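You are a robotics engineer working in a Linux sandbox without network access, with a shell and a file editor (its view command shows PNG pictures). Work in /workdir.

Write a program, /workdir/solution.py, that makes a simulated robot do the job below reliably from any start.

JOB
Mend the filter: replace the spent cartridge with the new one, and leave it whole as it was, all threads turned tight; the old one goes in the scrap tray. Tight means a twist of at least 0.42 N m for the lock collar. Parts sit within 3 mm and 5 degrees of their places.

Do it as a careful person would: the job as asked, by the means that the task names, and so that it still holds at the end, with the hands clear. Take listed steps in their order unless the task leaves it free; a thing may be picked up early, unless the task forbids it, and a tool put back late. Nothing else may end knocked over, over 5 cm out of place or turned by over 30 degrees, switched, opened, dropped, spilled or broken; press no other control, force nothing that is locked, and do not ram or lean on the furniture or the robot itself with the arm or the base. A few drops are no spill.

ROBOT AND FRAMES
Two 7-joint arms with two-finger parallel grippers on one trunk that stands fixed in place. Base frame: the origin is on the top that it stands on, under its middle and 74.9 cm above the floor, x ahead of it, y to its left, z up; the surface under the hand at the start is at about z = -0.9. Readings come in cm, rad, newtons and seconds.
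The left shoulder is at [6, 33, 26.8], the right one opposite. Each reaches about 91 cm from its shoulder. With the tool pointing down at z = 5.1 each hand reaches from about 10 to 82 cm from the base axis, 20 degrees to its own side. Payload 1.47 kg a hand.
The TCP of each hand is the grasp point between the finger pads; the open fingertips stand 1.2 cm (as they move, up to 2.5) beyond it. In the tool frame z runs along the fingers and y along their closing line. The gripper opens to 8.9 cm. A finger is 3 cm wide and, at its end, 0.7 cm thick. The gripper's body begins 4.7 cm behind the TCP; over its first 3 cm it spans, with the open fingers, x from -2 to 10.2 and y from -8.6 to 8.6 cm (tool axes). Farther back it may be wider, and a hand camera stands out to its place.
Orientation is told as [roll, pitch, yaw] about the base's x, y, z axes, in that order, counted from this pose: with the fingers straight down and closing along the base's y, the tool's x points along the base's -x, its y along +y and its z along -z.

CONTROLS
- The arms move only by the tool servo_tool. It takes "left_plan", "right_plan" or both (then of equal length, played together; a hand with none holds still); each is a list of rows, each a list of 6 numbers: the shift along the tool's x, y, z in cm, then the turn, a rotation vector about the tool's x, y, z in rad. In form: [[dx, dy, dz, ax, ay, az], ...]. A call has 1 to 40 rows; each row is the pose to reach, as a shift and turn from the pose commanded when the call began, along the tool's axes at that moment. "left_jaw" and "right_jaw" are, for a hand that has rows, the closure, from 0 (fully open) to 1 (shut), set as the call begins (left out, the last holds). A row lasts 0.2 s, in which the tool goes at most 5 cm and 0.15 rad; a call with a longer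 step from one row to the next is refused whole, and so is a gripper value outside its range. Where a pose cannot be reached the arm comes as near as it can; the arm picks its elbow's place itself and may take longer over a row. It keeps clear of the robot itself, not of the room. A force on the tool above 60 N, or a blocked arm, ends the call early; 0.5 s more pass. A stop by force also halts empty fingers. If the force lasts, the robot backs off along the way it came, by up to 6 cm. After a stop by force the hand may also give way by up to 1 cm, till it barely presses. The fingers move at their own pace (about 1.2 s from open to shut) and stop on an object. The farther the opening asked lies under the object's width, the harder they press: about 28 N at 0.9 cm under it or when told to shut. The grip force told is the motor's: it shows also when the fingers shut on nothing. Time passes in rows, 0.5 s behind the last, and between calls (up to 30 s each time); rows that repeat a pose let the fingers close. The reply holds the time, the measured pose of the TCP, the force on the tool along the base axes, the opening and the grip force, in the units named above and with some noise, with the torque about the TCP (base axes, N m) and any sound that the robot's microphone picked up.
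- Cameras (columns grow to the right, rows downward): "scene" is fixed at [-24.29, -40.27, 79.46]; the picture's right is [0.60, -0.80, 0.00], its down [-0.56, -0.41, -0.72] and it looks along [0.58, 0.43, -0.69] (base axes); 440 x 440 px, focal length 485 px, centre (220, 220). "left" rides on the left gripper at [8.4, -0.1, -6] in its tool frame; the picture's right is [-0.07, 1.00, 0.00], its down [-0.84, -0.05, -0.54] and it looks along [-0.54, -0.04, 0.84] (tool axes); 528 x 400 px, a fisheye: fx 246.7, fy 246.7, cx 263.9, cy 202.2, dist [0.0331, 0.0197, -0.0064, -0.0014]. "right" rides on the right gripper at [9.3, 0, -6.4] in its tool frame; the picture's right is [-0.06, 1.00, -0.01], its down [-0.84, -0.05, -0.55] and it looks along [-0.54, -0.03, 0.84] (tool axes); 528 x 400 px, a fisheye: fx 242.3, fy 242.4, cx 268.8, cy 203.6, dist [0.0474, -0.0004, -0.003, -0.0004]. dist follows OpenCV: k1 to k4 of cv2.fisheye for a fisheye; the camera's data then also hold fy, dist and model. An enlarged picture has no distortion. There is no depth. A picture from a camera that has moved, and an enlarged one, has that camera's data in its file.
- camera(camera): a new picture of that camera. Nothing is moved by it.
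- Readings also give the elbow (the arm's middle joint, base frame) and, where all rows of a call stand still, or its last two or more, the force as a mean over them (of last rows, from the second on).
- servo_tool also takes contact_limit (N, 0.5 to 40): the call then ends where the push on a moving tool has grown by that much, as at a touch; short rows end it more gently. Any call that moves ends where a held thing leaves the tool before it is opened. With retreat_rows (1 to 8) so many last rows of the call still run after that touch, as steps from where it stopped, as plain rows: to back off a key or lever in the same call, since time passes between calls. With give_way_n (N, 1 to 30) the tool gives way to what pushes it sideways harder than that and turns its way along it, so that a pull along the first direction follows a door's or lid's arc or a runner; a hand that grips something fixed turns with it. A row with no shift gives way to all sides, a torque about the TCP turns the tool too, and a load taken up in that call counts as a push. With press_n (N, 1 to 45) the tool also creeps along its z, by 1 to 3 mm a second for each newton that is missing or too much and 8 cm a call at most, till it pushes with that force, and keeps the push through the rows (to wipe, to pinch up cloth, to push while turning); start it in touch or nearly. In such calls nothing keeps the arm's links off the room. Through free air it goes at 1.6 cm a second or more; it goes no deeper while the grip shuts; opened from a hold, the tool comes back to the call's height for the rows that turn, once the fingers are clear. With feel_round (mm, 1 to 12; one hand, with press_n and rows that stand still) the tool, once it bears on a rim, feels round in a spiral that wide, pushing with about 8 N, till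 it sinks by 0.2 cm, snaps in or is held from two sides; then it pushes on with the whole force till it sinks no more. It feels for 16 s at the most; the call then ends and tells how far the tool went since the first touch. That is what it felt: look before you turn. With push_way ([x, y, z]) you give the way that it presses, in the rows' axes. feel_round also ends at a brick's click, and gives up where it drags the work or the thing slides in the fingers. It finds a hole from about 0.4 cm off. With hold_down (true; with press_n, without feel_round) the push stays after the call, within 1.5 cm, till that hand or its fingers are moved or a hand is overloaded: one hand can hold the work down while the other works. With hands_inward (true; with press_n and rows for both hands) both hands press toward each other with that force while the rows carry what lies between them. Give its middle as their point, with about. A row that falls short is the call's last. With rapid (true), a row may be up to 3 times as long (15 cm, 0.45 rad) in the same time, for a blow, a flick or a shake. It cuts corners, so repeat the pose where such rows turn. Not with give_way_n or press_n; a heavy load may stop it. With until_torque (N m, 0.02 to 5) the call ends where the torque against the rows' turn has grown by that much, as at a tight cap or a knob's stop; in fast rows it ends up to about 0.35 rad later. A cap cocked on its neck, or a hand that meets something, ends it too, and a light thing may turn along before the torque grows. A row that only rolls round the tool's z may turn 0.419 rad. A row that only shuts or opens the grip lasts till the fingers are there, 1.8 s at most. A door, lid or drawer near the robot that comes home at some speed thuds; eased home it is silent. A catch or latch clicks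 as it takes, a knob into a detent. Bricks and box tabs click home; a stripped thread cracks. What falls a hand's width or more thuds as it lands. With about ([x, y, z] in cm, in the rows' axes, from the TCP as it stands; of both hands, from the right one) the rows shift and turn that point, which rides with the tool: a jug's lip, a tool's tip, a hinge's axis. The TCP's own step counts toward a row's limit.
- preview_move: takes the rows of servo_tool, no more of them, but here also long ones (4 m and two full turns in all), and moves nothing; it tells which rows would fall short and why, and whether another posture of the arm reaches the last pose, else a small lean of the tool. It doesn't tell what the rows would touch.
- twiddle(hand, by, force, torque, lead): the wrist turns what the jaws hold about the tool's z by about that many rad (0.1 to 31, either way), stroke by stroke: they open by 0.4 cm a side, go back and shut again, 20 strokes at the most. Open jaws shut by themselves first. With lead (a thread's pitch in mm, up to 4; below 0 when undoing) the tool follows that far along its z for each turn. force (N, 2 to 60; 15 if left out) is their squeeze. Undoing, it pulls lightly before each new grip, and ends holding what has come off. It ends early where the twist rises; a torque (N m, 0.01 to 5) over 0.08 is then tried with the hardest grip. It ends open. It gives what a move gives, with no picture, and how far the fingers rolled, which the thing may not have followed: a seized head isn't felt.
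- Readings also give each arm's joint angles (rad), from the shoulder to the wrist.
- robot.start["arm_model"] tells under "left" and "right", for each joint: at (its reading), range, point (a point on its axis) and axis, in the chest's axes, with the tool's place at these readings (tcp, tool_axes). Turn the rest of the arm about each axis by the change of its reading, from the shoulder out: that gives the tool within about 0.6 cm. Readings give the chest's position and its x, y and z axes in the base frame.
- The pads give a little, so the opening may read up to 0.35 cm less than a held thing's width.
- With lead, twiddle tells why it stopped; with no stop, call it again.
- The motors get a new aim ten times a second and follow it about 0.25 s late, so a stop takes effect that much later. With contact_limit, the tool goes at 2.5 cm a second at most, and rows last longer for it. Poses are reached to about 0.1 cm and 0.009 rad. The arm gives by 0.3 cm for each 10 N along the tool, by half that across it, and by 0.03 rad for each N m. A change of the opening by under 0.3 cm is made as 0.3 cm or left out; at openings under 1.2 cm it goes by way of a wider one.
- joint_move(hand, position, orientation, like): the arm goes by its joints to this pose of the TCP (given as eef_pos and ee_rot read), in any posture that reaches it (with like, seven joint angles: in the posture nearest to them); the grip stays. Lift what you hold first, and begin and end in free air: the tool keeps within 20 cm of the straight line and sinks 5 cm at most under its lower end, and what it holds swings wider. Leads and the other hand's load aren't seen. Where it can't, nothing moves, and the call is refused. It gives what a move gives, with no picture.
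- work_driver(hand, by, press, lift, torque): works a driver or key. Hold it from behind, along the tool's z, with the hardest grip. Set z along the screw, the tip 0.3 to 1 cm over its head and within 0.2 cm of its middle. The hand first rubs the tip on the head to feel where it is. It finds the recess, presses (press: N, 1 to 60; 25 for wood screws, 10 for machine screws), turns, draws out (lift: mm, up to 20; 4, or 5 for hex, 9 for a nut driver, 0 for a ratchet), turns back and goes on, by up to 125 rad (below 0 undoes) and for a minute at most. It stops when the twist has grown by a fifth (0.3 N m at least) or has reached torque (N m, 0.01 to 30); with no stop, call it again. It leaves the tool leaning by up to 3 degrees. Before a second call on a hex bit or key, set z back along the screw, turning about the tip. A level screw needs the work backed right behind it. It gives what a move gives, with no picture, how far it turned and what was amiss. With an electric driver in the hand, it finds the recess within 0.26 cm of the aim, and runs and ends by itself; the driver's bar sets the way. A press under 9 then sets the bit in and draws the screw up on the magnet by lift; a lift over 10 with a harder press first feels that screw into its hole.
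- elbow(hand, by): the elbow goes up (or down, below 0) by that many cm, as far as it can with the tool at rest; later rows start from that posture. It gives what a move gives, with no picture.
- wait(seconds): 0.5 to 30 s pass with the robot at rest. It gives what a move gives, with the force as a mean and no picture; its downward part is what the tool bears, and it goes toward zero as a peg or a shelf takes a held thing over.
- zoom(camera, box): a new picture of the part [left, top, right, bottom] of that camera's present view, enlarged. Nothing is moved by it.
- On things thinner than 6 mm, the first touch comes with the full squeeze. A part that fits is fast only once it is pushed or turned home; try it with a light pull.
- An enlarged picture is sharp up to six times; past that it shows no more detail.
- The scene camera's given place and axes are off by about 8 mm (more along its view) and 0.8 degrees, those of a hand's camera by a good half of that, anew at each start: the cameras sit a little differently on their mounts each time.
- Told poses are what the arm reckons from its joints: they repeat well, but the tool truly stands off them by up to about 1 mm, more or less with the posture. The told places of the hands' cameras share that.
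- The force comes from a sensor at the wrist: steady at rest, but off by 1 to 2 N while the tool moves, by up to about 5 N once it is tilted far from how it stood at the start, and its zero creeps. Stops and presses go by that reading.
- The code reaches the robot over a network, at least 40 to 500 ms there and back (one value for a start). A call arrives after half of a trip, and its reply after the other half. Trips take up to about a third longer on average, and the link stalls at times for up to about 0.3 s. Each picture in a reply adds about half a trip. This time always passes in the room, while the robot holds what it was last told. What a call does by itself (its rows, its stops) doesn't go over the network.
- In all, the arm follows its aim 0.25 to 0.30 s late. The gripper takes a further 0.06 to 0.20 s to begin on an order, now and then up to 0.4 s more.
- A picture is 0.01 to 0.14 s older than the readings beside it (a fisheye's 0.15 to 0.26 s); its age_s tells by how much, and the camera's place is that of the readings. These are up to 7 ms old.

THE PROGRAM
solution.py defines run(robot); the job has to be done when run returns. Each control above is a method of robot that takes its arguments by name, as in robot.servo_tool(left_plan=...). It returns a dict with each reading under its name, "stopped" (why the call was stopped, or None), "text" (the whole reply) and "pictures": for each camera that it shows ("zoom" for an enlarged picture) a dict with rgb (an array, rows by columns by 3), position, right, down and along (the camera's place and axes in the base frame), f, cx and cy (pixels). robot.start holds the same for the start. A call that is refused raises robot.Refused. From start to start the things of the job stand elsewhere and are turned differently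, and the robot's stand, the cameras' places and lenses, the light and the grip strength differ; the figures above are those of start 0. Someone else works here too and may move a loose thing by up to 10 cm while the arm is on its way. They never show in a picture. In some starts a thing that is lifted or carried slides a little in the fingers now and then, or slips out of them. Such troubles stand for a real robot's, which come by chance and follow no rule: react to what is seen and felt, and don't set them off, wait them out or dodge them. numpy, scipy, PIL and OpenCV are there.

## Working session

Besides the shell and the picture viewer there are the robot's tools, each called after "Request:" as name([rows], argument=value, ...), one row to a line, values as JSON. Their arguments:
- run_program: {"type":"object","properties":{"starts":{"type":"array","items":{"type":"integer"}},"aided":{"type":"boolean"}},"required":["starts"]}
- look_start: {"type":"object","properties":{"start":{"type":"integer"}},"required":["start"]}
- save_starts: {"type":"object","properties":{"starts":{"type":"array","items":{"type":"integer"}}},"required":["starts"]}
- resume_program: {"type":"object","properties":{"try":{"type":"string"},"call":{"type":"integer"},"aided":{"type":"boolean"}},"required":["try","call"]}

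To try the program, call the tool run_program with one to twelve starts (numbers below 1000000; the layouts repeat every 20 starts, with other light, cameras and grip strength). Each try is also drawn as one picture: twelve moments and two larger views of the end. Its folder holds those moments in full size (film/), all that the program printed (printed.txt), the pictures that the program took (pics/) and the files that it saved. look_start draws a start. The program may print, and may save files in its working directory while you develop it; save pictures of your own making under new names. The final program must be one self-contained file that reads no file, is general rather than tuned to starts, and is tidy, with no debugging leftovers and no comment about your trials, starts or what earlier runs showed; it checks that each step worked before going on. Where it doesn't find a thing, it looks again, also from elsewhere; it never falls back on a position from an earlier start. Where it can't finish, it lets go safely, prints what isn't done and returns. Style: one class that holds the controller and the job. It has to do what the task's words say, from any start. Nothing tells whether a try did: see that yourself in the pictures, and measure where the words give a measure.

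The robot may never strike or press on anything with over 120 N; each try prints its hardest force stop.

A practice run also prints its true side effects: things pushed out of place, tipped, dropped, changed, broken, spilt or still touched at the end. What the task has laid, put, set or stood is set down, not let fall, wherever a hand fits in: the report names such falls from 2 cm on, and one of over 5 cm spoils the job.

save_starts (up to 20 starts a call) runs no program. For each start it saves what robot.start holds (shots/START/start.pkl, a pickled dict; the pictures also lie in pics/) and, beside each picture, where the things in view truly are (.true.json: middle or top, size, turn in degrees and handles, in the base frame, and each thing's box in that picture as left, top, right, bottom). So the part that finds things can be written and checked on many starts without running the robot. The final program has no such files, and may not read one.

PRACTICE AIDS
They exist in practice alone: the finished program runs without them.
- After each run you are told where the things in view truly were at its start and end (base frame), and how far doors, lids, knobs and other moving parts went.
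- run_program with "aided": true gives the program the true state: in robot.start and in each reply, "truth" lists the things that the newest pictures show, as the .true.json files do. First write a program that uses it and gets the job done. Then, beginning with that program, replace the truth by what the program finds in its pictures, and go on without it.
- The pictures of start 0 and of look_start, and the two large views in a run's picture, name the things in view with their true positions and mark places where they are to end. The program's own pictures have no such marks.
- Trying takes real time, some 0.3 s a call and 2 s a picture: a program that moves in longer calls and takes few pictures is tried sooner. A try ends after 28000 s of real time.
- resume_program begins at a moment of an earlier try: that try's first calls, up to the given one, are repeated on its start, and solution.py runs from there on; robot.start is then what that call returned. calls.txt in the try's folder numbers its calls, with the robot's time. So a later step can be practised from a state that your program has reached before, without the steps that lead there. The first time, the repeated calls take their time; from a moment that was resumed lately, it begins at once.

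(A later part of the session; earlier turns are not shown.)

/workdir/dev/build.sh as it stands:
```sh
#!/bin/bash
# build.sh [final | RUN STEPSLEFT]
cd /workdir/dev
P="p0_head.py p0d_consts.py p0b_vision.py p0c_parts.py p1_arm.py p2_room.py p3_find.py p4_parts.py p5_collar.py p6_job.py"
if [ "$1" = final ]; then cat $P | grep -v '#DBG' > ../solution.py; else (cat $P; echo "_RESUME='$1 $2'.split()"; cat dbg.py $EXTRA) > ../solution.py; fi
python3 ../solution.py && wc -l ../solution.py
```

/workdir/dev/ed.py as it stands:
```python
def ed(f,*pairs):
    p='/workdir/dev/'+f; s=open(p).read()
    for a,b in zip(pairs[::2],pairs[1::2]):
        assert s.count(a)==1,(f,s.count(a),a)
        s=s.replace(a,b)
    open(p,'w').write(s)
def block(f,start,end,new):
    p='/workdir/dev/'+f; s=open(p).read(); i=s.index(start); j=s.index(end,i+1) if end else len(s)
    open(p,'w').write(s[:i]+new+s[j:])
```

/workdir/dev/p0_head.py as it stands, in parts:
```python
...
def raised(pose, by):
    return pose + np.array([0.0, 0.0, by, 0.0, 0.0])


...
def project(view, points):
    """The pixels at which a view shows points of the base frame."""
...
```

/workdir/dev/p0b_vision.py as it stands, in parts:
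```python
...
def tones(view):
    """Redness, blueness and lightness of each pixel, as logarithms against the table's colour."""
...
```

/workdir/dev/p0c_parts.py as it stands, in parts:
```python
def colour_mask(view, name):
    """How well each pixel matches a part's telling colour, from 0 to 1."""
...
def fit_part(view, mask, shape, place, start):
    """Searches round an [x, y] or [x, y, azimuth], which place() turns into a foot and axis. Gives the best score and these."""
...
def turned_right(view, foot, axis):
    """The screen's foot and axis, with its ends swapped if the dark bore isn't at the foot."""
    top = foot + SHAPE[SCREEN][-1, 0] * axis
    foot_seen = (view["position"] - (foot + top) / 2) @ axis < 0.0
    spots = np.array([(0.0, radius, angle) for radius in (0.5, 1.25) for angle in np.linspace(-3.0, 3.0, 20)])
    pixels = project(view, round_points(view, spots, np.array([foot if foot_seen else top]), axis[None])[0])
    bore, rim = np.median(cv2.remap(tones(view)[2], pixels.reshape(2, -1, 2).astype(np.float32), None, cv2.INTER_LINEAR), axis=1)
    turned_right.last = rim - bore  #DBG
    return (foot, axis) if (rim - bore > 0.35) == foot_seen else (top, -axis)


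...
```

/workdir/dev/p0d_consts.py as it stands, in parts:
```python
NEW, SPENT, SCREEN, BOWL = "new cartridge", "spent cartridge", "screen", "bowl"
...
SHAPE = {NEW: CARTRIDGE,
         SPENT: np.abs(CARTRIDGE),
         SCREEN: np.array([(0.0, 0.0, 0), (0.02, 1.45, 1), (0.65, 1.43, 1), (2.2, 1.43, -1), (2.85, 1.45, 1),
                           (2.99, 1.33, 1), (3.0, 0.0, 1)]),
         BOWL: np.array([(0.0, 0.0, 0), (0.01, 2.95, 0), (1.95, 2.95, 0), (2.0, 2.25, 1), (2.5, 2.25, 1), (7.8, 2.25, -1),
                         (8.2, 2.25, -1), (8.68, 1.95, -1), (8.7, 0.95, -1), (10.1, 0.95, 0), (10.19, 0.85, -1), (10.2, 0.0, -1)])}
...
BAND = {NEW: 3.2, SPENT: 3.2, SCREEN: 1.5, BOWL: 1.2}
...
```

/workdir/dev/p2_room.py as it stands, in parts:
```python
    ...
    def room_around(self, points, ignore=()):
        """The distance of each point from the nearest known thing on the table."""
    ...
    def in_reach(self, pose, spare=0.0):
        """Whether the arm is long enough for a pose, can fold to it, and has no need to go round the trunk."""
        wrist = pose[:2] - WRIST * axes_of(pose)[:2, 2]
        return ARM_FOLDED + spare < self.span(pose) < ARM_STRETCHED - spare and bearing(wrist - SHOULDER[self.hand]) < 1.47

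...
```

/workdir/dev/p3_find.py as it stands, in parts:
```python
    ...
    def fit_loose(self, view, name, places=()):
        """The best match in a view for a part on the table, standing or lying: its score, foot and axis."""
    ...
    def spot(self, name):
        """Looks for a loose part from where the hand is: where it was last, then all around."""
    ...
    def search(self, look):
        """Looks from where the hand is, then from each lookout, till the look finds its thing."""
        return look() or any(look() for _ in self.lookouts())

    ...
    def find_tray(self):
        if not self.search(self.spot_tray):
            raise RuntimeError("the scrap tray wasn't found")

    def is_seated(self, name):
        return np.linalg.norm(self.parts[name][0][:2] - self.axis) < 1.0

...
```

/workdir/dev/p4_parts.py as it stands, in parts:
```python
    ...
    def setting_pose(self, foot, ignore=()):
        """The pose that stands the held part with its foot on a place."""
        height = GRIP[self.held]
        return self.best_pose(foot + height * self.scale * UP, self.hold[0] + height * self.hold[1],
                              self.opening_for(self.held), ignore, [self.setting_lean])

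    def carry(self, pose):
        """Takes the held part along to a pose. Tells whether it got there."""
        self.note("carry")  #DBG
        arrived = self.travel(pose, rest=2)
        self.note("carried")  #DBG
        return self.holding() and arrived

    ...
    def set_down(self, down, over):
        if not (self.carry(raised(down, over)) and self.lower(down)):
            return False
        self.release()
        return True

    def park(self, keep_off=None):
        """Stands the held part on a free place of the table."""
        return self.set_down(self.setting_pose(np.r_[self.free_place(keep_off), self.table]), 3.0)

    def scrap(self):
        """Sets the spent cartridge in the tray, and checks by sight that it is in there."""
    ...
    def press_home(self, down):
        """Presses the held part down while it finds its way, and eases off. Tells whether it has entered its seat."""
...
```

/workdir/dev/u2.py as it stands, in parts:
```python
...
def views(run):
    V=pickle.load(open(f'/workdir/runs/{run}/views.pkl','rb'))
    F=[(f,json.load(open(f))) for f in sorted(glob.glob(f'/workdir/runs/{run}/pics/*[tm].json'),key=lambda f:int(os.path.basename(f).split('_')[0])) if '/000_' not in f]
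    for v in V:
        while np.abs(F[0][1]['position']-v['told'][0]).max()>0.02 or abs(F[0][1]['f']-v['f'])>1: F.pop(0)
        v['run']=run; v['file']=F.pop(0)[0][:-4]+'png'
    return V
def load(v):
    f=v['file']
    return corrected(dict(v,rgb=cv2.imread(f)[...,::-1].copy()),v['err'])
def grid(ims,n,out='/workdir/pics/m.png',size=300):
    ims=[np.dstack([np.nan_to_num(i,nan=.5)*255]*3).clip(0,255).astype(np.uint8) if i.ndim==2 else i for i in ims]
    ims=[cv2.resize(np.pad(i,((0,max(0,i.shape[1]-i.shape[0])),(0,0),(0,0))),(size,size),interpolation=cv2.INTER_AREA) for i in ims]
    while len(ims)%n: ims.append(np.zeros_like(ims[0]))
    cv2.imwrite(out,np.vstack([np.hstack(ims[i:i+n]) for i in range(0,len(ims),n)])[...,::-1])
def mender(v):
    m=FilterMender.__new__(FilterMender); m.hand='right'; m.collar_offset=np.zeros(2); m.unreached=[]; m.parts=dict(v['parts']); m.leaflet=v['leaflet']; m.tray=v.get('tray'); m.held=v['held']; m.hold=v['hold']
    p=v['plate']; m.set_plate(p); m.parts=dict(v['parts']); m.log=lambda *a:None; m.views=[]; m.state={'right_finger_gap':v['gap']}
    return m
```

```bash
cd /workdir && cat dev/p4_parts.py dev/p5_collar.py dev/p6_job.py
```

```text
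    # ---------------------------------------------------------------- handling parts

    def opening_for(self, name):
        return WIDTH[name] * self.scale + 2.6

    def grip_for(self, name):
        """The pose that grips a part. On a fallen one the hand leans, so that it can turn it up by a quarter turn."""
        foot, axis = self.parts[name]
        place, ignore = foot + GRIP[name] * axis, self.assembly() if self.is_seated(name) else [name]
        if axis[2] < -0.5:
            choice = {"leans": [AHEAD]}
        elif axis[2] < 0.5:
            place[2] = max(place[2], self.table + 1.8)
            leans = (UPRIGHT, UPRIGHT) if name == SPENT else (AHEAD, BACK)
            choice = {"attitudes": list(zip((bearing(axis), bearing(-axis)), leans))}
        elif name == SPENT and not self.in_reach(np.r_[self.tray["middle"], self.height(7.0), 0.0, UPRIGHT]):
            choice = {"leans": [SLANTED]}
        else:
            choice = {"leans": [UPRIGHT, SLANTED]}
        return self.best_pose(place, PINCH, self.opening_for(name), ignore, **choice)

    def approach(self, name):
        """Brings the open hand over a part, also if that has moved. Gives the pose that grips it."""
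        over = (SHAPE[name][-1, 0] - GRIP[name]) * self.scale + 3.2
        for _ in range(6):
            foot, axis = self.parts[name]
            viewpoint = raised(self.grip_for(name), over)
            viewpoint[4] *= axis[2] > 0.5
            self.travel(viewpoint, gap=self.opening_for(name), rest=2)
            if not self.is_seated(name):
                self.find(name)
            grip = self.grip_for(name)
            if np.linalg.norm(self.parts[name][0] - foot) < 1.5 and self.travel(raised(grip, over)):
                return grip
        raise RuntimeError(f"the hand doesn't get over the {name}")

    def squeeze(self, name):
        """Shuts the fingers, and tells whether the part is between them."""
        width = WIDTH[name] * self.scale
        return abs(self.set_gap(width - 1.0) - width) < 0.5

    def pick(self, name):
        """Grips a part and lifts it. Tells whether the hand holds it."""
        grip = self.approach(name)
        above, seated = self.pose(), self.is_seated(name)
        if not (self.move(grip, step=0.5, contact_limit=5) and self.squeeze(name)):
            self.log("! MISSED", name, self.pose() - grip, self.reading("finger_gap"))  #DBG
            self.set_gap(self.opening_for(name))
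            self.move(above)
            if seated:
                self.search(lambda: self.spot(name))
            return False
        (foot, axis), (place, axes) = self.parts[name], self.measured()
        self.held, self.hold = name, np.array([foot - place, axis]) @ axes * [1.0, 0.0, 1.0]
        self.setting_lean = SETTING_LEAN[grip[4]]
        self.note("gripped")  #DBG
        loose, clear = raised(grip, 1.5), raised(grip, CLEAR[name] * self.scale if seated else 2.5)
        self.play(line(grip, loose, 0.25) + line(loose, clear, 0.75) + [clear])
        return self.holding()

    def holding(self):
        """Tells whether the part is still between the fingers. One that has slipped out is taken to be below them."""
        name = self.held
        if not self.squeeze(name):
            self.note("LOST")  #DBG
            self.held, self.parts[name] = None, (np.r_[self.pose()[:2], self.table], self.scale * UP)
            if self.is_seated(name):
                self.parts[name] = self.seat_of(name)
            self.set_gap(self.opening_for(name))
        return self.held is not None

    def setting_pose(self, foot, ignore=()):
        """The pose that stands the held part with its foot on a place."""
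        height = GRIP[self.held]
        return self.best_pose(foot + height * self.scale * UP, self.hold[0] + height * self.hold[1],
                              self.opening_for(self.held), ignore, [self.setting_lean])

    def carry(self, pose):
        """Takes the held part along to a pose. Tells whether it got there."""
        self.note("carry")  #DBG
        arrived = self.travel(pose, rest=2)
        self.note("carried")  #DBG
        return self.holding() and arrived

    def lower(self, down):
        """Goes down, gently from just over a pose, till the held part bears on something. Tells whether it is still held."""
        near = raised(down, 1.5)
        self.play(line(self.pose(), near, 0.4) + line(near, raised(down, -3.0), 0.15), contact_limit=3)
        self.note("lowered")  #DBG
        self.log("  left", self.pose()[2] - down[2])  #DBG
        return self.holding()

    def release(self):
        """Lets go of the held part and lifts the hand off it."""
        name, self.held = self.held, None
        place, axes = self.measured()
        self.parts[name] = place + axes @ self.hold[0], axes @ self.hold[1]
        self.set_gap(self.opening_for(name))
        self.move(raised(self.pose(), (SHAPE[name][-1, 0] - GRIP[name]) * self.scale + 4.0), step=2.0, rest=2)
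        self.photograph(self.parts[name][0] + 2.5 * UP)  #DBG

    def set_down(self, down, over):
        if not (self.carry(raised(down, over)) and self.lower(down)):
            return False
        self.release()
        return True

    def park(self, keep_off=None):
        """Stands the held part on a free place of the table."""
        return self.set_down(self.setting_pose(np.r_[self.free_place(keep_off), self.table]), 3.0)

    def scrap(self):
        """Sets the spent cartridge in the tray, and checks by sight that it is in there."""
        def in_tray():
            return self.setting_pose(np.r_[self.tray["middle"], self.table + 0.3], ["tray"])

        if self.carry(raised(in_tray(), 9.0)):
            self.find_tray()
            if self.in_reach(in_tray(), -2.0):
                self.set_down(in_tray(), 4.5)
            else:
                self.park()
        if self.held:
            return False
        self.find_tray()
        self.search(lambda: self.spot(SPENT))
        foot, axis = self.parts[SPENT]
        middle = np.r_[(foot + BAND[SPENT] * axis)[:2], self.table]
        return self.room_around(middle[None], [*SHAPE, "filter"])[0] < -1.0

    def press_home(self, down):
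        """Presses the held part down while it finds its way, and eases off. Tells whether it has entered its seat."""
        def press(force, **options):
            self.play([self.pose()] * 20, press_n=force, **options)
            self.log("  pressed", force, self.pose() - down, self.reading("force"))  #DBG
            return (self.pose()[2] - down[2]) / self.scale

        left = press(6, give_way_n=1)
        if left > ENTERED[self.held]:
            left = press(8, feel_round=6)
        for force in (25, 42):
            if self.held == NEW and left > 0.1:
                left = press(force, give_way_n=1)
        return press(2, give_way_n=1) < ENTERED[self.held]

    def insert(self):
        """Puts the held part in its seat, and checks its height by touch. Held amiss, it is parked to be gripped anew."""
        name = self.held
        down = self.setting_pose(self.seat_of(name)[0], self.assembly())
        above = raised(down, CLEAR[name] * self.scale)
        if self.setting_lean == UPRIGHT:
            if not (self.carry(above) and self.lower(down)):
                return False
            if self.press_home(down):
                self.note("seated")  #DBG
                self.release()
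                self.parts[name] = self.seat_of(name)
                top = self.height(SEAT[name] + SHAPE[name][-1, 0])
                return abs(self.feel_top(top) - top) < 0.2
            self.move(raised(above, 2.0), step=0.5)
        self.park()
        return False

    def shift(self, name, put):
        """Takes a part and puts it away, as often as it needs."""
        if not any((self.held or self.pick(name)) and put() for _ in range(8)):
            raise RuntimeError(f"the {name} couldn't be put in its place")
    # ---------------------------------------------------------------- the lock collar

    def collar_pose(self, azimuth, rise, back=0.0):
        """The pose with the pads on the collar, which stands higher than tight by the rise; or drawn back from it."""
        pose = np.r_[self.axis + self.collar_offset, self.height(COLLAR_HEIGHT) + rise, azimuth, COLLAR_LEAN]
        pose[:3] -= axes_of(pose) @ (PAD + back * UP)
        return pose

    def sweep(self, ignore=()):
        """The longest run of azimuths through which the hand can swing round the collar."""
        def clear(azimuth):
            poses = [self.collar_pose(azimuth, rise, back) for rise, back in ((0.0, 0.0), (0.0, 3.0), (11.0, 3.0))]
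            return all(self.clearance(pose, FULL_GAP, [*ignore, *self.assembly()]) > 1.5
                       and self.in_reach(pose, 3.0) and not self.has_failed(pose) for pose in poses)

        azimuths = bearing(self.axis - SHOULDER[self.hand]) + np.arange(-2.7, 2.75, 0.1)
        runs, count = ndimage.label([clear(azimuth) for azimuth in azimuths])
        return max((azimuths[runs == number][:18] for number in range(1, count + 1)), key=len, default=azimuths[:0])

    def reach_collar(self, end, rise):
        """Brings the open fingers round the collar at one end of their sweep. Gives the sweep's ends."""
        while len(sweep := self.sweep()) >= 4:
            self.log("sweep", np.degrees(sweep[[0, -1]]).round())  #DBG
            above, before, on = (self.collar_pose(sweep[end], *pair) for pair in ((11.0, 3.0), (rise, 3.0), (rise, 0.0)))
            if self.travel(above, gap=FULL_GAP) and self.move(before, on, step=0.5, contact_limit=8):
                self.raise_elbow()
                return sweep[0], sweep[-1]
            self.unreached.append(on)
            self.move(self.lifted_to(self.pose(), above[2]), step=2.0)
        raise RuntimeError("there is no room to turn the collar")

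    def grip_collar(self):
        """Shuts the fingers on the collar. It draws the hand to its middle, which tells the axis better."""
        before = self.measured()[0]
        if abs(self.set_gap(0.0) - COLLAR_WIDTH * self.scale) > 0.45:
            raise RuntimeError("the fingers missed the collar")
        place, axes = self.measured()
        self.collar_offset += 0.5 * ((place - before) @ axes[:, 1]) * axes[:2, 1]

    def swing(self, end, rises, **options):
        """Swings the hand round the filter's axis to an azimuth, from one rise to another."""
        start = self.pose()[3]
        pairs = np.linspace([start, rises[0]], [end, rises[1]], int(abs(end - start) / 0.13) + 2)
        return self.play([self.collar_pose(*pair) for pair in pairs], **options)

    def leave_collar(self):
        self.set_gap(FULL_GAP)
        self.move(*(self.collar_pose(self.pose()[3], rise, 3.0) for rise in (1.0, 11.0)), step=2.0)

    def twist(self):
        """The torque on the hand about the filter's axis, in N m."""
        lever = (self.measured()[0] - np.r_[self.axis, 0.0]) / 100.0
        return self.reading("ft_torque")[2] + np.cross(lever, self.reading("force"))[2]

    def collar_is_free(self, unloaded):
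        """Tells by a light pull whether the gripped collar is off its thread."""
        pose = self.pose()
        self.move(raised(pose, 0.4), step=0.2, rest=2)
        pull = unloaded - self.reading("force")[2]
        self.log("  pull", pull, self.measured()[0][2] - pose[2], self.collar_offset, self.reading("force"), self.reading("joint angles"))  #DBG
        self.move(pose)
        return pull < 3.0

    def unscrew(self):
        """Turns the collar off its thread, and notes the turn that this surely took."""
        rise, turned = 0.0, 0.0
        low, high = self.reach_collar(0, rise)
        while turned < 40.0:
            unloaded, higher = self.reading("force")[2], rise + PITCH * (high - low) / (2 * np.pi)
            self.grip_collar()
            if not self.swing(high, (rise, higher)):
                high = self.pose()[3]
                if high < low + 0.25:
                    break
            if self.collar_is_free(unloaded):
                self.leave_collar()
                self.loose_turn = max(self.loose_turn, turned)
                return
            rise, turned = min(higher, self.scale), turned + high - low
            self.set_gap(COLLAR_WIDTH * self.scale + 1.3)
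            self.swing(low, (higher, rise))
            self.raise_elbow()
        raise RuntimeError("the collar doesn't come off")

    def screw_on(self):
        """Screws the collar on: quickly through the turn known to be loose, then feeling the twist. Gives the turn."""
        rise, turned, loose = 0.9 * self.scale, 0.0, self.loose_turn
        low, high = self.reach_collar(-1, rise)
        while turned < 40.0:
            azimuth, zero = high, self.twist()
            self.grip_collar()
            self.log("  stroke", turned, zero, self.twist(), self.reading("force"), self.reading("finger_gap"))  #DBG
            while azimuth > low + 0.01:
                twist = self.twist() - zero
                if twist > TIGHT and azimuth < high:
                    self.log("  tight", turned, twist, self.reading("force"))  #DBG
                    self.leave_collar()
                    return turned
                step = min(azimuth - low, max(loose - 0.7 - turned, 0.06 if twist < 0.2 else 0.02))
                lower = max(rise - PITCH * step / (2 * np.pi), 0.0)
                if not self.swing(azimuth - step, (rise, lower), **({"until_torque": 0.4} if step > 0.1 else {})):
                    step, loose = max(azimuth - self.pose()[3], 0.01), 0.0
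                azimuth, turned, rise = azimuth - step, turned + step, lower
                self.log("    ", turned, self.twist() - zero)  #DBG
            self.set_gap(COLLAR_WIDTH * self.scale + 1.3)
            self.swing(high, (rise, rise))
            self.raise_elbow()
        raise RuntimeError("the collar doesn't come tight")
    # ---------------------------------------------------------------- the job

    def get_ready(self):
        """Parks the left hand aside and lifts the right one."""
        for self.hand, place, turned_back in (("left", (30.0, 54.0), -2.0), ("right", (33.0, -22.0), 0.0)):
            pose = self.pose()
            self.move(raised(pose, max(HIGH - pose[2], 0.0)), [*place, HIGH, turned_back if pose[3] < 0 else 2.8, 0.0])

    def look_around(self):
        for _ in range(2):
            self.table, self.plate, self.parts, self.mount_error[self.hand] = 0.0, None, {}, np.zeros(6)
            if any(self.measure_filter(place) for place in self.survey()):
                break
        else:
            raise RuntimeError("the filter wasn't found")
        if not self.tray:
            self.find_tray()
        self.find(NEW)

    def make_room(self):
        """Stands the new cartridge elsewhere if it is in the way of the hand that turns the collar."""
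        if len(self.sweep()) < min(13, len(self.sweep([NEW]))):
            self.shift(NEW, lambda: self.park(self.sweep([NEW])))

    def take_bowl_off(self):
        self.parts[SPENT], self.parts[SCREEN] = self.seat_of(SPENT), self.seat_of(SCREEN)
        self.shift(BOWL, self.park)

    def lock(self):
        """Screws the collar tight. If it binds long before the thread's end, it is undone and started again."""
        for _ in range(3):
            if self.screw_on() > 10.0:
                return
            self.unscrew()
        raise RuntimeError("the collar binds on its thread")

    def withdraw(self):
        """Sets down what the hand still holds, opens it and lifts it clear."""
        for _ in range(3):
            if self.held:
                self.park()
        if not self.held:
            self.set_gap(FULL_GAP)
            pose = self.pose()
            pose[:3] -= 3.0 * axes_of(pose)[:, 2]
            self.move(pose, self.lifted_to(pose, 30.0), step=2.0)
        self.photograph()  #DBG

    def mend(self):
        steps = [("get the hands ready", self.get_ready),
                 ("find the filter and the new cartridge", self.look_around),
                 ("make room round the filter", self.make_room),
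                 ("unscrew the lock collar", self.unscrew),
                 ("take the bowl off", self.take_bowl_off),
                 ("take the screen off", lambda: self.shift(SCREEN, self.park)),
                 ("put the spent cartridge in the scrap tray", lambda: self.shift(SPENT, self.scrap)),
                 ("put the new cartridge in", lambda: self.shift(NEW, self.insert)),
                 ("put the screen back", lambda: self.shift(SCREEN, self.insert)),
                 ("put the bowl back", lambda: self.shift(BOWL, self.insert)),
                 ("screw the lock collar tight", self.lock)]
        steps = self.resume(steps)  #DBG
        try:
            while steps:
                self.checkpoint(steps)  #DBG
                steps[0][1]()
                steps.pop(0)
        except (RuntimeError, self.robot.Refused) as error:
            print(f"Stopped: {error}. Not done: {'; '.join(words for words, _ in steps)}.")
        with contextlib.suppress(self.robot.Refused):
            self.withdraw()


def run(robot):
    FilterMender(robot).mend()
```

```bash
cd /workdir && cat dev/dbg.py dev/x3.py dev/u2.py dev/sum.py /tmp/a.py; ls runs | tail -40
```

```text
import pickle as _pk, traceback as _tb
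np.set_printoptions(precision=2, suppress=True, linewidth=220)
_TN = {NEW: "new cartridge", SPENT: "spent cartridge", SCREEN: "sediment screen", BOWL: "filter bowl"}
_M = []
class _Spy:
    def __init__(s, robot):
        s._r = robot; s.start = robot.start; s.Refused = robot.Refused; s.T = {}; s.f = open("log.txt", "w"); s.t = 0; s.see(robot.start)
    def log(s, *a):
        print(f"[{s._r._n} {s.t:.0f}]", *[round(float(x), 2) if isinstance(x, (float, np.floating)) else x for x in a], file=s.f, flush=True)
    def see(s, r):
        s.t = r.get("t", s.t); s.fresh = set()
        for t in r.get("truth") or []:
            if "centre" not in t: continue
            o = s.T.get(t["name"]); s.fresh.add(t["name"])
            if o is None or np.linalg.norm(np.subtract(o["centre"], t["centre"])) > 0.15 or abs(o.get("tilt", 0) - t.get("tilt", 0)) > 1:
                s.log("      T", t["name"], t["centre"], "tilt", t.get("tilt"), t.get("foot_top_z"))
            if o is not None and np.linalg.norm(np.subtract(o["centre"], t["centre"])[:2]) > 0.6 and _M and t["name"] not in (_TN.get(_M[0].held), "lock collar"):
                s.log("! MOVED", t["name"], o["centre"], t["centre"], t.get("tilt"), "hand", _M[0].measured()[0])
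            s.T[t["name"]] = t
        for l in r.get("text", "").split("\n"):
            if any(k in l for k in ("sound", "hear", "thud", "click", "crack", "slid", "slip")): s.log("      TEXT", l[:200])
    def __getattr__(s, n):
        f = getattr(s._r, n)
        def call(**k):
            r = f(**k); s.see(r); return r
        return call
def _dump(self, view):
    v = dict(view, rgb=None, T={k: v for k, v in self.robot.T.items() if k in self.robot.fresh}, n=self.robot._r._n, held=self.held, hold=self.hold, parts=dict(self.parts), plate=getattr(self, "fitted", None), tray=self.tray, err=self.mount_error[self.hand], leaflet=self.leaflet, gap=self.reading("finger_gap"))
    self.views.append(v)
def _note(self, tag):
    place, axes = self.measured(); rel = None
    if self.held:
        self.photograph(place + axes @ (self.hold[0] + 2.5 * self.hold[1]), 6.0)
        t = self.robot.T.get(_TN[self.held])
        if t and _TN[self.held] in self.robot.fresh:
            rel = ((t["centre"] - place) @ axes - self.hold[0] - self.hold[1] * SHAPE[self.held][-1][0] / 2, t.get("tilt"))
    self.log("  ", tag, place, "F", self.reading("force"), "gap", self.reading("finger_gap"), self.reading("gripper_force"), "REL", rel)
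def _checkpoint(self, steps):
    self.log("==", len(steps), steps[0][0], "call", self.robot._r._n - 1)
    _pk.dump({k: v for k, v in self.__dict__.items() if k != "robot"}, open(f"state{len(steps)}.pkl", "wb"))
def _resume(self, steps):
    _M.append(self)
    if not _RESUME: return steps
    self.__dict__.update(_pk.load(open(f"/workdir/runs/{_RESUME[0]}/state{_RESUME[1]}.pkl", "rb")))
    return steps[-int(_RESUME[1]):]
if _RESUME:
    def _init(self, robot): self.robot = robot
    FilterMender.__init__ = _init
FilterMender.checkpoint = _checkpoint; FilterMender.resume = _resume
FilterMender.dump = _dump; FilterMender.note = _note; FilterMender.log = lambda self, *a: self.robot.log(*a); FilterMender.views = []
_run = run
def run(robot):
    spy = _Spy(robot)
    try: _run(spy)
    except Exception:
        spy.log(_tb.format_exc()); print(_tb.format_exc()[-600:])
    _pk.dump(FilterMender.views, open("views.pkl", "wb"))
_carry=FilterMender.carry; _done=set(); _cp=FilterMender.checkpoint; _S={}
def _cp2(self,steps):
    _S['step']=len(steps); _cp(self,steps)
    if len(steps)==1: raise RuntimeError('enough')
FilterMender.checkpoint=_cp2
def _c(self,pose):
    st=_S['step']; rng=np.random.default_rng(int(abs(self.table*1e4))+st)
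    if st not in _done:
        _done.add(st)
        if rng.random()<{9:.7,7:.15,6:.5,5:.5,4:.7,3:.6,2:.6}[st]:
            p=self.pose(); f=rng.uniform(0.0,0.45) if st in (9,4,3,2) else rng.uniform(0.5,1.0)
            q=p+(pose-p)*f; q[2]=max(p[2],pose[2]); 
            if st in (9,4,3,2): q=raised(p,rng.uniform(0,3))
            else: q=raised(pose,rng.uniform(0,2))
            self.travel(q); q=self.pose(); q[4]+=rng.choice([0,0.2,-0.4]); self.move(q)
            self.log('! DROP',self.held,q); self.set_gap(7)
            return self.holding()
    return _carry(self,pose)
FilterMender.carry=_c
import pickle,glob,numpy as np,cv2,sys,os,json
np.set_printoptions(precision=2, suppress=True, linewidth=220)
exec(''.join(open('/workdir/dev/'+f).read() for f in "p0_head.py p0d_consts.py p0b_vision.py p0c_parts.py p1_arm.py p2_room.py p3_find.py p4_parts.py p5_collar.py p6_job.py".split()))
def views(run):
    V=pickle.load(open(f'/workdir/runs/{run}/views.pkl','rb'))
    F=[(f,json.load(open(f))) for f in sorted(glob.glob(f'/workdir/runs/{run}/pics/*[tm].json'),key=lambda f:int(os.path.basename(f).split('_')[0])) if '/000_' not in f]
    for v in V:
        while np.abs(F[0][1]['position']-v['told'][0]).max()>0.02 or abs(F[0][1]['f']-v['f'])>1: F.pop(0)
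        v['run']=run; v['file']=F.pop(0)[0][:-4]+'png'
    return V
def load(v):
    f=v['file']
    return corrected(dict(v,rgb=cv2.imread(f)[...,::-1].copy()),v['err'])
def grid(ims,n,out='/workdir/pics/m.png',size=300):
    ims=[np.dstack([np.nan_to_num(i,nan=.5)*255]*3).clip(0,255).astype(np.uint8) if i.ndim==2 else i for i in ims]
    ims=[cv2.resize(np.pad(i,((0,max(0,i.shape[1]-i.shape[0])),(0,0),(0,0))),(size,size),interpolation=cv2.INTER_AREA) for i in ims]
    while len(ims)%n: ims.append(np.zeros_like(ims[0]))
    cv2.imwrite(out,np.vstack([np.hstack(ims[i:i+n]) for i in range(0,len(ims),n)])[...,::-1])
def mender(v):
    m=FilterMender.__new__(FilterMender); m.hand='right'; m.collar_offset=np.zeros(2); m.unreached=[]; m.parts=dict(v['parts']); m.leaflet=v['leaflet']; m.tray=v.get('tray'); m.held=v['held']; m.hold=v['hold']
    p=v['plate']; m.set_plate(p); m.parts=dict(v['parts']); m.log=lambda *a:None; m.views=[]; m.state={'right_finger_gap':v['gap']}
    return m
import sys,glob,re,numpy as np
def nums(s): return [float(x) for x in re.findall(r'-?\d+\.?\d*(?:e-?\d+)?',s)]
for d in sorted(glob.glob(f'/workdir/runs/{sys.argv[1]}*'),key=lambda d:int(d.split('start')[1])):
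    L=open(d+'/log.txt').read().split('\n'); out=[]; rel=0; fits=[]; tops=[]; pulls=[]
    for l in L:
        b=l.split(']',1)[-1].strip(); n=l.split(' ')[0][1:]
        if b.startswith('sweep'): out.append(b)
        if b.startswith('short') and 'TOUCH' not in b and not any('pressed' in x for x in L[L.index(l)+1:L.index(l)+2]): out.append(f'\n     {n} '+b[:230])
        if 'REL (' in b:
            r=nums(b.split('REL')[1])
            if max(abs(x) for x in r[:3])>0.3 or r[3]>2: out.append(f'\n     {n} {b.split()[0]} REL {r}')
        if b.startswith('tight'): out.append(b.split('[')[0])
        if b.startswith('top'): tops.append(nums(b)[0])
        if b.startswith('pull'): pulls.append(nums(b)[0])
        if b.startswith('fit'): fits.append(nums(b)[1])
        if b.startswith(('TEXT','LOST','Traceback','!')): out.append(f'\n     {n} '+b[:200])
    print(d.split('/')[-1],'elb',sum('elbow' in l for l in L),'pull',len(pulls),min(pulls[:-1],default=0),pulls[-1:],'tops',tops,'fits',fits,*out)
exec(open('/workdir/dev/u2.py').read())
for run,name,idx in (('024_start68',SCREEN,(47,48,49,58)),('024_start46',SCREEN,(18,19)),('024_start59',SCREEN,(38,39)),('024_start50',SPENT,(24,25,27)),('024_start52',SPENT,(33,40))):
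    V=views(run)
    for i in idx:
        v=V[i]; w=load(v); m=mender(v); q=m.fit_loose(w,name)
        print(run,i,round(q[0],2),*(turned_right(w,*q[1:]) if name==SCREEN else q[1:]),turned_right.last)
for d in sorted(glob.glob('runs/021*')):
    V=views(os.path.basename(d)); o=[]
    for i,v in enumerate(V[1:]):
        name=V[i]['held']
        if name in (SPENT,SCREEN) and not v['held']:
            w=load(v); q=mender(v).fit_loose(w,name,[v['parts'][name][0]]); o+=[q[0],np.linalg.norm(q[1]-v['parts'][name][0])]
            if name==SCREEN: turned_right(w,*q[1:]); o+=[turned_right.last]
    print(d[-2:],np.array(o))
017_start49
017_start50
017_start51
018_start42
018_start44
018_start52
018_start53
018_start54
018_start55
018_start56
018_start57
018_start58
018_start59
018_start68
018_start70
019_start53
020_start53
021_start42
021_start53
021_start55
021_start60
021_start61
021_start63
021_start64
021_start65
021_start66
021_start67
021_start69
021_start71
022_start53
023_start53
024_start43
024_start46
024_start50
024_start52
024_start54
024_start57
024_start59
024_start68
025_start43
```

```bash
cd /workdir && cat > /tmp/a.py <<'E'
exec(open('/workdir/dev/u2.py').read())
import sys
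for d in sorted(glob.glob('runs/021*')+glob.glob('runs/018*'))[int(sys.argv[1])::2]:
    V=views(os.path.basename(d)); o=[]; o2=[]
    for i,v in enumerate(V[1:]):
        name=V[i]['held']
        if v['held'] or SCREEN not in v['parts']: continue
        m=mender(v)
        if name==SPENT:
            w=load(v); q=m.fit_loose(w,name,[v['parts'][name][0]]); o2+=[q[0],np.linalg.norm(q[1]-v['parts'][name][0])]
        if m.is_seated(SCREEN) or v.get('model')=='fisheye': continue
        w=load(v); p=project(w,v['parts'][SCREEN][0])[0]
        if np.abs(p-[w['cx'],w['cy']]).max()>0.2*w['rgb'].shape[0]: continue
        q=m.fit_loose(w,SCREEN,[v['parts'][SCREEN][0]]); turned_right(w,*q[1:]); o+=[(round(q[0],2),round(float(turned_right.last),2))]
    print(d[-2:],np.array(o2),np.array(o).ravel())
E
(python3 /tmp/a.py 0 > /tmp/o0 2>&1 &  python3 /tmp/a.py 1 > /tmp/o1 2>&1; wait); cat /tmp/o0 /tmp/o1 | tail -40
```

```text
42 [] []
52 [0.38 0.37] [ 0.18 -0.01  0.18 -0.01]
54 [0.2  0.34] [ 0.17 -0.03  0.18 -0.03]
56 [0.3 0.4] [ 0.45 -0.01  0.44 -0.04]
58 [0.28 0.33] [0.4  0.19 0.42 0.11]
68 [0.16 0.34] [ 0.15 -0.01  0.14  0.03]
42 [0.31 0.41] [0.4  0.32 0.42 0.21]
55 [0.27 0.43] [ 0.36 -0.    0.36 -0.01]
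61 [0.2  0.48] [ 0.39 -0.03  0.37  0.  ]
64 [0.34 0.96] [0.46 0.29 0.42 0.01]
66 [0.26 0.49] [0.46 0.   0.44 0.01]
69 [0.32 0.4 ] [0.4 0.  0.4 0. ]
44 [0.32 0.31] [0.41 0.03 0.4  0.05]
53 [0.29 0.37] [0.34 0.06 0.36 0.06]
55 [] []
57 [0.11 0.4 ] [0.38 0.   0.42 0.01]
59 [0.19 0.39] [ 0.31 -0.    0.18  0.02  0.17 -0.    0.3  -0.02]
70 [0.33 0.4 ] [0.4  0.11 0.39 0.13]
53 [0.33 0.49] [0.34 0.05 0.34 0.04]
60 [0.28 0.41] [0.38 0.37 0.4  0.33]
63 [0.34 0.45] [0.36 0.18 0.33 0.  ]
65 [0.08 0.39] [ 0.3  -0.    0.37  0.02]
67 [0.29 0.5 ] [ 0.22 -0.03  0.21 -0.02]
71 [0.33 0.42] [ 0.41  0.01  0.4  -0.  ]
```

```bash
cd /workdir && sed -i 's/rim - bore > 0.35/rim - bore > 0.8/' dev/p0c_parts.py && cat > /tmp/b.py <<'E'
exec(open('/workdir/dev/u2.py').read())
ims=[]
for d in ('018_start52','018_start54','018_start68','021_start67','021_start64'):
    V=views(d)
    for i,v in enumerate(V[1:]):
        name=V[i]['held']
        if v['held'] or name!=SCREEN: continue
        m=mender(v); w=load(v)
        q=m.fit_loose(w,SCREEN,[v['parts'][SCREEN][0]]); 
        mask=colour_mask(w,SCREEN); fit_part(w,mask,SHAPE[SCREEN],functools.partial(m.resting,SCREEN,np.pi/2),q[1][:2])
        p=project(w,q[1]+3*q[2])[0].astype(int); r,b,l=tones(w)
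        print(d,q[0],fit_part.last,[np.median(x[p[1]-8:p[1]+8,p[0]-8:p[0]+8]) for x in (r,b,l)],w['rgb'][p[1],p[0]],w['rgb'].shape)
        h=w['rgb'].shape[0]//4
        ims+=[w['rgb'][h:-h,h:-h],mask[h:-h,h:-h]]; break
for d in ('021_start65','018_start57','018_start68'):
    V=views(d)
    for i,v in enumerate(V[1:]):
        name=V[i]['held']
        if v['held'] or name!=SPENT: continue
        m=mender(v); w=load(v); ims+=[w['rgb'],colour_mask(w,SPENT)]; break
grid(ims,4)
E
python3 /tmp/b.py
```

```text
018_start52 0.18422695894247346 (np.float64(0.34813746360263653), np.float64(0.5286140742043125)) [np.float32(-0.15271235), np.float32(0.069269896), np.float32(-0.012364069)] [126 138 135] (528, 528, 3)
018_start54 0.1735179803419688 (np.float64(0.33253822710729086), np.float64(0.5222668679849914)) [np.float32(-0.17268729), np.float32(0.12369776), np.float32(0.03762698)] [150 169 166] (528, 528, 3)
018_start68 0.15441114435208342 (np.float64(0.2834510776813009), np.float64(0.5422849844864868)) [np.float32(-0.22215223), np.float32(0.15139937), np.float32(-0.1642437)] [107 121 125] (528, 528, 3)
021_start67 0.22032698757157476 (np.float64(0.4005223221116005), np.float64(0.5507234268040087)) [np.float32(-0.18123722), np.float32(0.07991457), np.float32(0.20725751)] [140 170 174] (528, 528, 3)
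021_start64 0.45855139079776686 (np.float64(0.759898599151001), np.float64(0.603436033366522)) [np.float32(-0.83844805), np.float32(0.050118446), np.float32(-1.188483)] [29 73 69] (528, 528, 3)
```

View /workdir/pics/m.png

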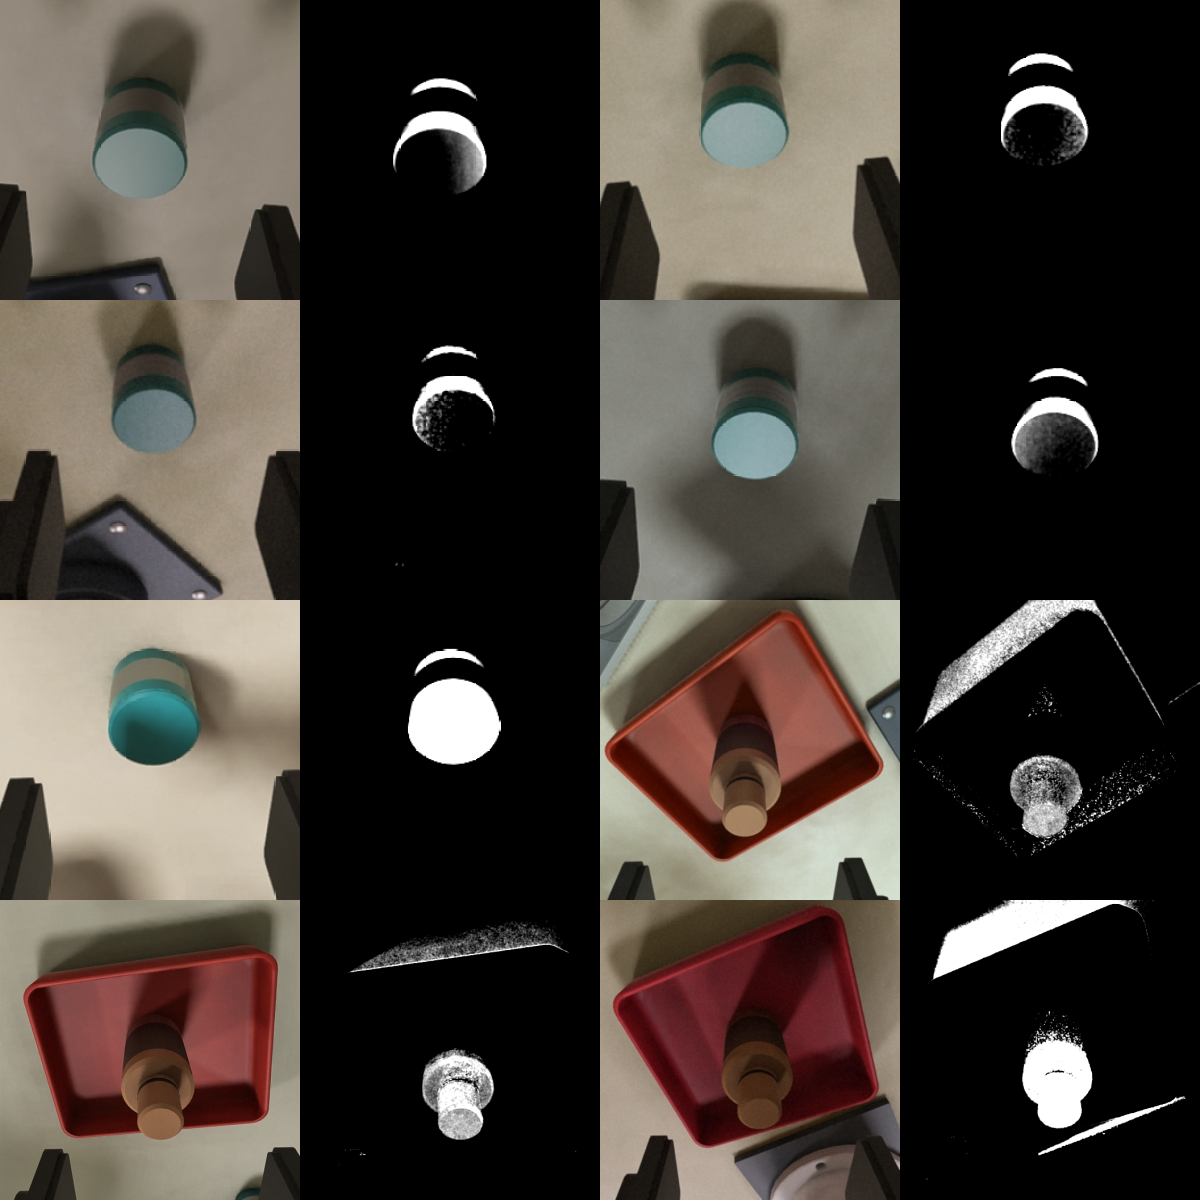

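```bash
cd /workdir && cat dev/ed.py && python3 - <<'E'
exec(open('dev/ed.py').read())
ed('p0d_consts.py','(2.99, 1.33, 1), (3.0, 0.0, 1)]','(2.99, 1.33, 1), (3.0, 0.0, 0)]')
block('p4_parts.py','    def scrap(self):','    def press_home(self, down):','''    def scrap(self):
        """Sets the spent cartridge in the tray, and checks by sight that the tray is round it."""
        def in_tray():
            return self.setting_pose(np.r_[self.tray["middle"], self.table + 0.3], ["tray"])

        def is_inside():
            foot, axis = self.parts[SPENT]
            middle = np.r_[(foot + BAND[SPENT] * axis)[:2], self.table]
            return self.room_around(middle[None], [*SHAPE, "filter"])[0] < -1.0

        placed = False
        if self.carry(raised(in_tray(), 9.0)):
            self.find_tray()
            placed = self.set_down(in_tray(), 4.5) if self.in_reach(in_tray(), -2.0) else self.park()
        if self.held:
            return False
        self.find_tray()
        if not (placed and is_inside()):
            self.search(lambda: self.spot(SPENT))
        return is_inside()

''')
E
sed -n '/def scrap/,/def insert/p' dev/p4_parts.py | tail -22; (python3 /tmp/a.py 0 > /tmp/o0 2>&1 &  python3 /tmp/a.py 1 > /tmp/o1 2>&1; wait); cat /tmp/o0 /tmp/o1 | tail -40; cat dev/t7.py dev/t8.py
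```

```text
def ed(f,*pairs):
    p='/workdir/dev/'+f; s=open(p).read()
    for a,b in zip(pairs[::2],pairs[1::2]):
        assert s.count(a)==1,(f,s.count(a),a)
        s=s.replace(a,b)
    open(p,'w').write(s)
def block(f,start,end,new):
    p='/workdir/dev/'+f; s=open(p).read(); i=s.index(start); j=s.index(end,i+1) if end else len(s)
    open(p,'w').write(s[:i]+new+s[j:])
            return False
        self.find_tray()
        if not (placed and is_inside()):
            self.search(lambda: self.spot(SPENT))
        return is_inside()

    def press_home(self, down):
        """Presses the held part down while it finds its way, and eases off. Tells whether it has entered its seat."""
        def press(force, **options):
            self.play([self.pose()] * 20, press_n=force, **options)
            self.log("  pressed", force, self.pose() - down, self.reading("force"))  #DBG
            return (self.pose()[2] - down[2]) / self.scale

        left = press(6, give_way_n=1)
        if left > ENTERED[self.held]:
            left = press(8, feel_round=6)
        for force in (25, 42):
            if self.held == NEW and left > 0.1:
                left = press(force, give_way_n=1)
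        return press(2, give_way_n=1) < ENTERED[self.held]

    def insert(self):
42 [] []
52 [0.38 0.37] [ 0.26 -0.01  0.26 -0.01]
54 [0.2  0.34] [ 0.25 -0.03  0.25 -0.03]
56 [0.3 0.4] [ 0.39 -0.01  0.37 -0.04]
58 [0.28 0.33] [0.31 0.18 0.33 0.1 ]
68 [0.16 0.34] [ 0.22 -0.01  0.22  0.03]
42 [0.31 0.41] [0.34 0.32 0.35 0.22]
55 [0.27 0.43] [ 0.27 -0.01  0.28 -0.02]
61 [0.2  0.48] [ 0.28 -0.03  0.28 -0.  ]
64 [0.34 0.96] [0.38 0.29 0.34 0.01]
66 [0.26 0.49] [ 0.37 -0.    0.36  0.01]
69 [0.32 0.4 ] [0.31 0.   0.3  0.  ]
44 [0.32 0.31] [0.34 0.02 0.33 0.04]
53 [0.29 0.37] [0.24 0.06 0.26 0.06]
55 [] []
57 [0.11 0.4 ] [0.31 0.01 0.32 0.01]
59 [0.19 0.39] [ 0.25 -0.    0.18  0.02  0.17  0.    0.24 -0.02]
70 [0.33 0.4 ] [0.31 0.11 0.29 0.13]
53 [0.33 0.49] [0.24 0.06 0.24 0.05]
60 [0.28 0.41] [0.31 0.37 0.33 0.34]
63 [0.34 0.45] [0.27 0.17 0.23 0.01]
65 [0.08 0.39] [0.25 0.   0.27 0.02]
67 [0.29 0.5 ] [ 0.3  -0.03  0.31 -0.02]
71 [0.33 0.42] [ 0.34  0.01  0.33 -0.  ]
exec(open('/workdir/dev/kin.py').read()); exec(open('/workdir/dev/u2.py').read())
print(np.array(M['range']).T)
for ax in ((22.85,-4.04),(26.87,-9.62),(20,-12),(24,0)):
    m=mender(dict(parts={},leaflet=None,tray=None,held=None,hold=None,plate=np.r_[ax,-0.5,0,1],gap=8.9))
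    b=bearing(m.axis-SHOULDER['right']); q=np.array([1.124,-0.536,-0.667,2.246,-0.33,1.346,0.5])
    print(ax,np.degrees(b))
    for d in (-1.0,-1.5,-1.9,-2.2,-2.4,-2.5,-2.6,-2.7):
        out=[]
        for rise,back in ((0,0),(11,3)):
            p=m.collar_pose(b+d,rise,back); q=ik(p,q); P=fk(q)[2]
            w=p[:3]-WRIST*axes_of(p)[:,2]-[6,-33,26.8]
            out+=[q,'d',round(np.linalg.norm(w),1),round(np.linalg.norm(w[:2]),1),'ov',round(m.overreach(p)+ARM_LENGTH,1)]
        print(d,*out)
exec(open('/workdir/dev/u2.py').read())
from multiprocessing import Pool
TN = {NEW: "new cartridge", SPENT: "spent cartridge", SCREEN: "sediment screen", BOWL: "filter bowl"}
SHAPE[BOWL]=SHAPE[BOWL].copy(); SHAPE[BOWL][:5,0]-=1.1
def draw(w,name,f,a):
    im=w['rgb'].copy(); e=visible_spots(w,SHAPE[name],f,a)[1]
    for p in project(w,round_points(w,e,f[None],a[None])[0]): cv2.circle(im,tuple(p.round().astype(int)),2,(255,0,0),-1)
    return im
def job(run):
    out=[]
    for i,v in enumerate(views(run)):
        name=v['held']
        if not name or TN[name] not in v['T']: continue
        w=load(v); place,axes=v['tool']; hold=np.array(v['hold']); s=v['plate'][4]; t=v['T'][TN[name]]
        if v.get('model')=='fisheye' or t['foot_top_z'][0]<1.5 or (name!=SCREEN and 3.0<t['foot_top_z'][0]<5.8 and np.linalg.norm(t['centre'][:2]-v['plate'][:2])<2): continue
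        pivot=hold[0]+GRIP[name]*hold[1]
        def slid(values):
            ways=Rotation.from_rotvec(values[:,3:]*[0,1,0]).apply(hold[1])
            feet=pivot+values[:,:3]-GRIP[name]*ways
            return place+feet@axes.T, ways@axes.T
        q,f,a=fit_part(w,colour_mask(w,name),SHAPE[name],slid,np.zeros(4),(0.0,0.3,1.2,0.15))
        c=f+a*SHAPE[name][-1,0]/2
        out.append((run,i,name,q,((c-t['centre'])@axes)[[0,2]],np.degrees(np.arccos(min(1,a[2]/s))),t['tilt'],((f-place)@axes-hold[0])[[0,2]],t['foot_top_z'][0],cv2.resize(draw(w,name,f,a),(300,300))))
    return out
R=sum(Pool(2).map(job,[os.path.basename(d) for d in sorted(glob.glob('/workdir/runs/'+sys.argv[1]))]),[])
ims=[]
for name in SHAPE:
    r=[x for x in R if x[2]==name]; E=np.array([[x[3],*x[4],x[5]-x[6],*x[7]] for x in r])
    print(name,len(r),'\n',np.percentile(E,[0,10,50,90,100],axis=0).T)
    r.sort(key=lambda x:-np.abs(x[4]).max())
    for x in r[:3]+r[-1:]: print('  ',x[0],x[1],np.r_[x[3],x[4],x[5],x[6],x[7],x[8]]); ims.append(x[-1])
grid(ims,4)
```

```bash
cd /workdir && dev/build.sh
```

```text
1158 ../solution.py
```

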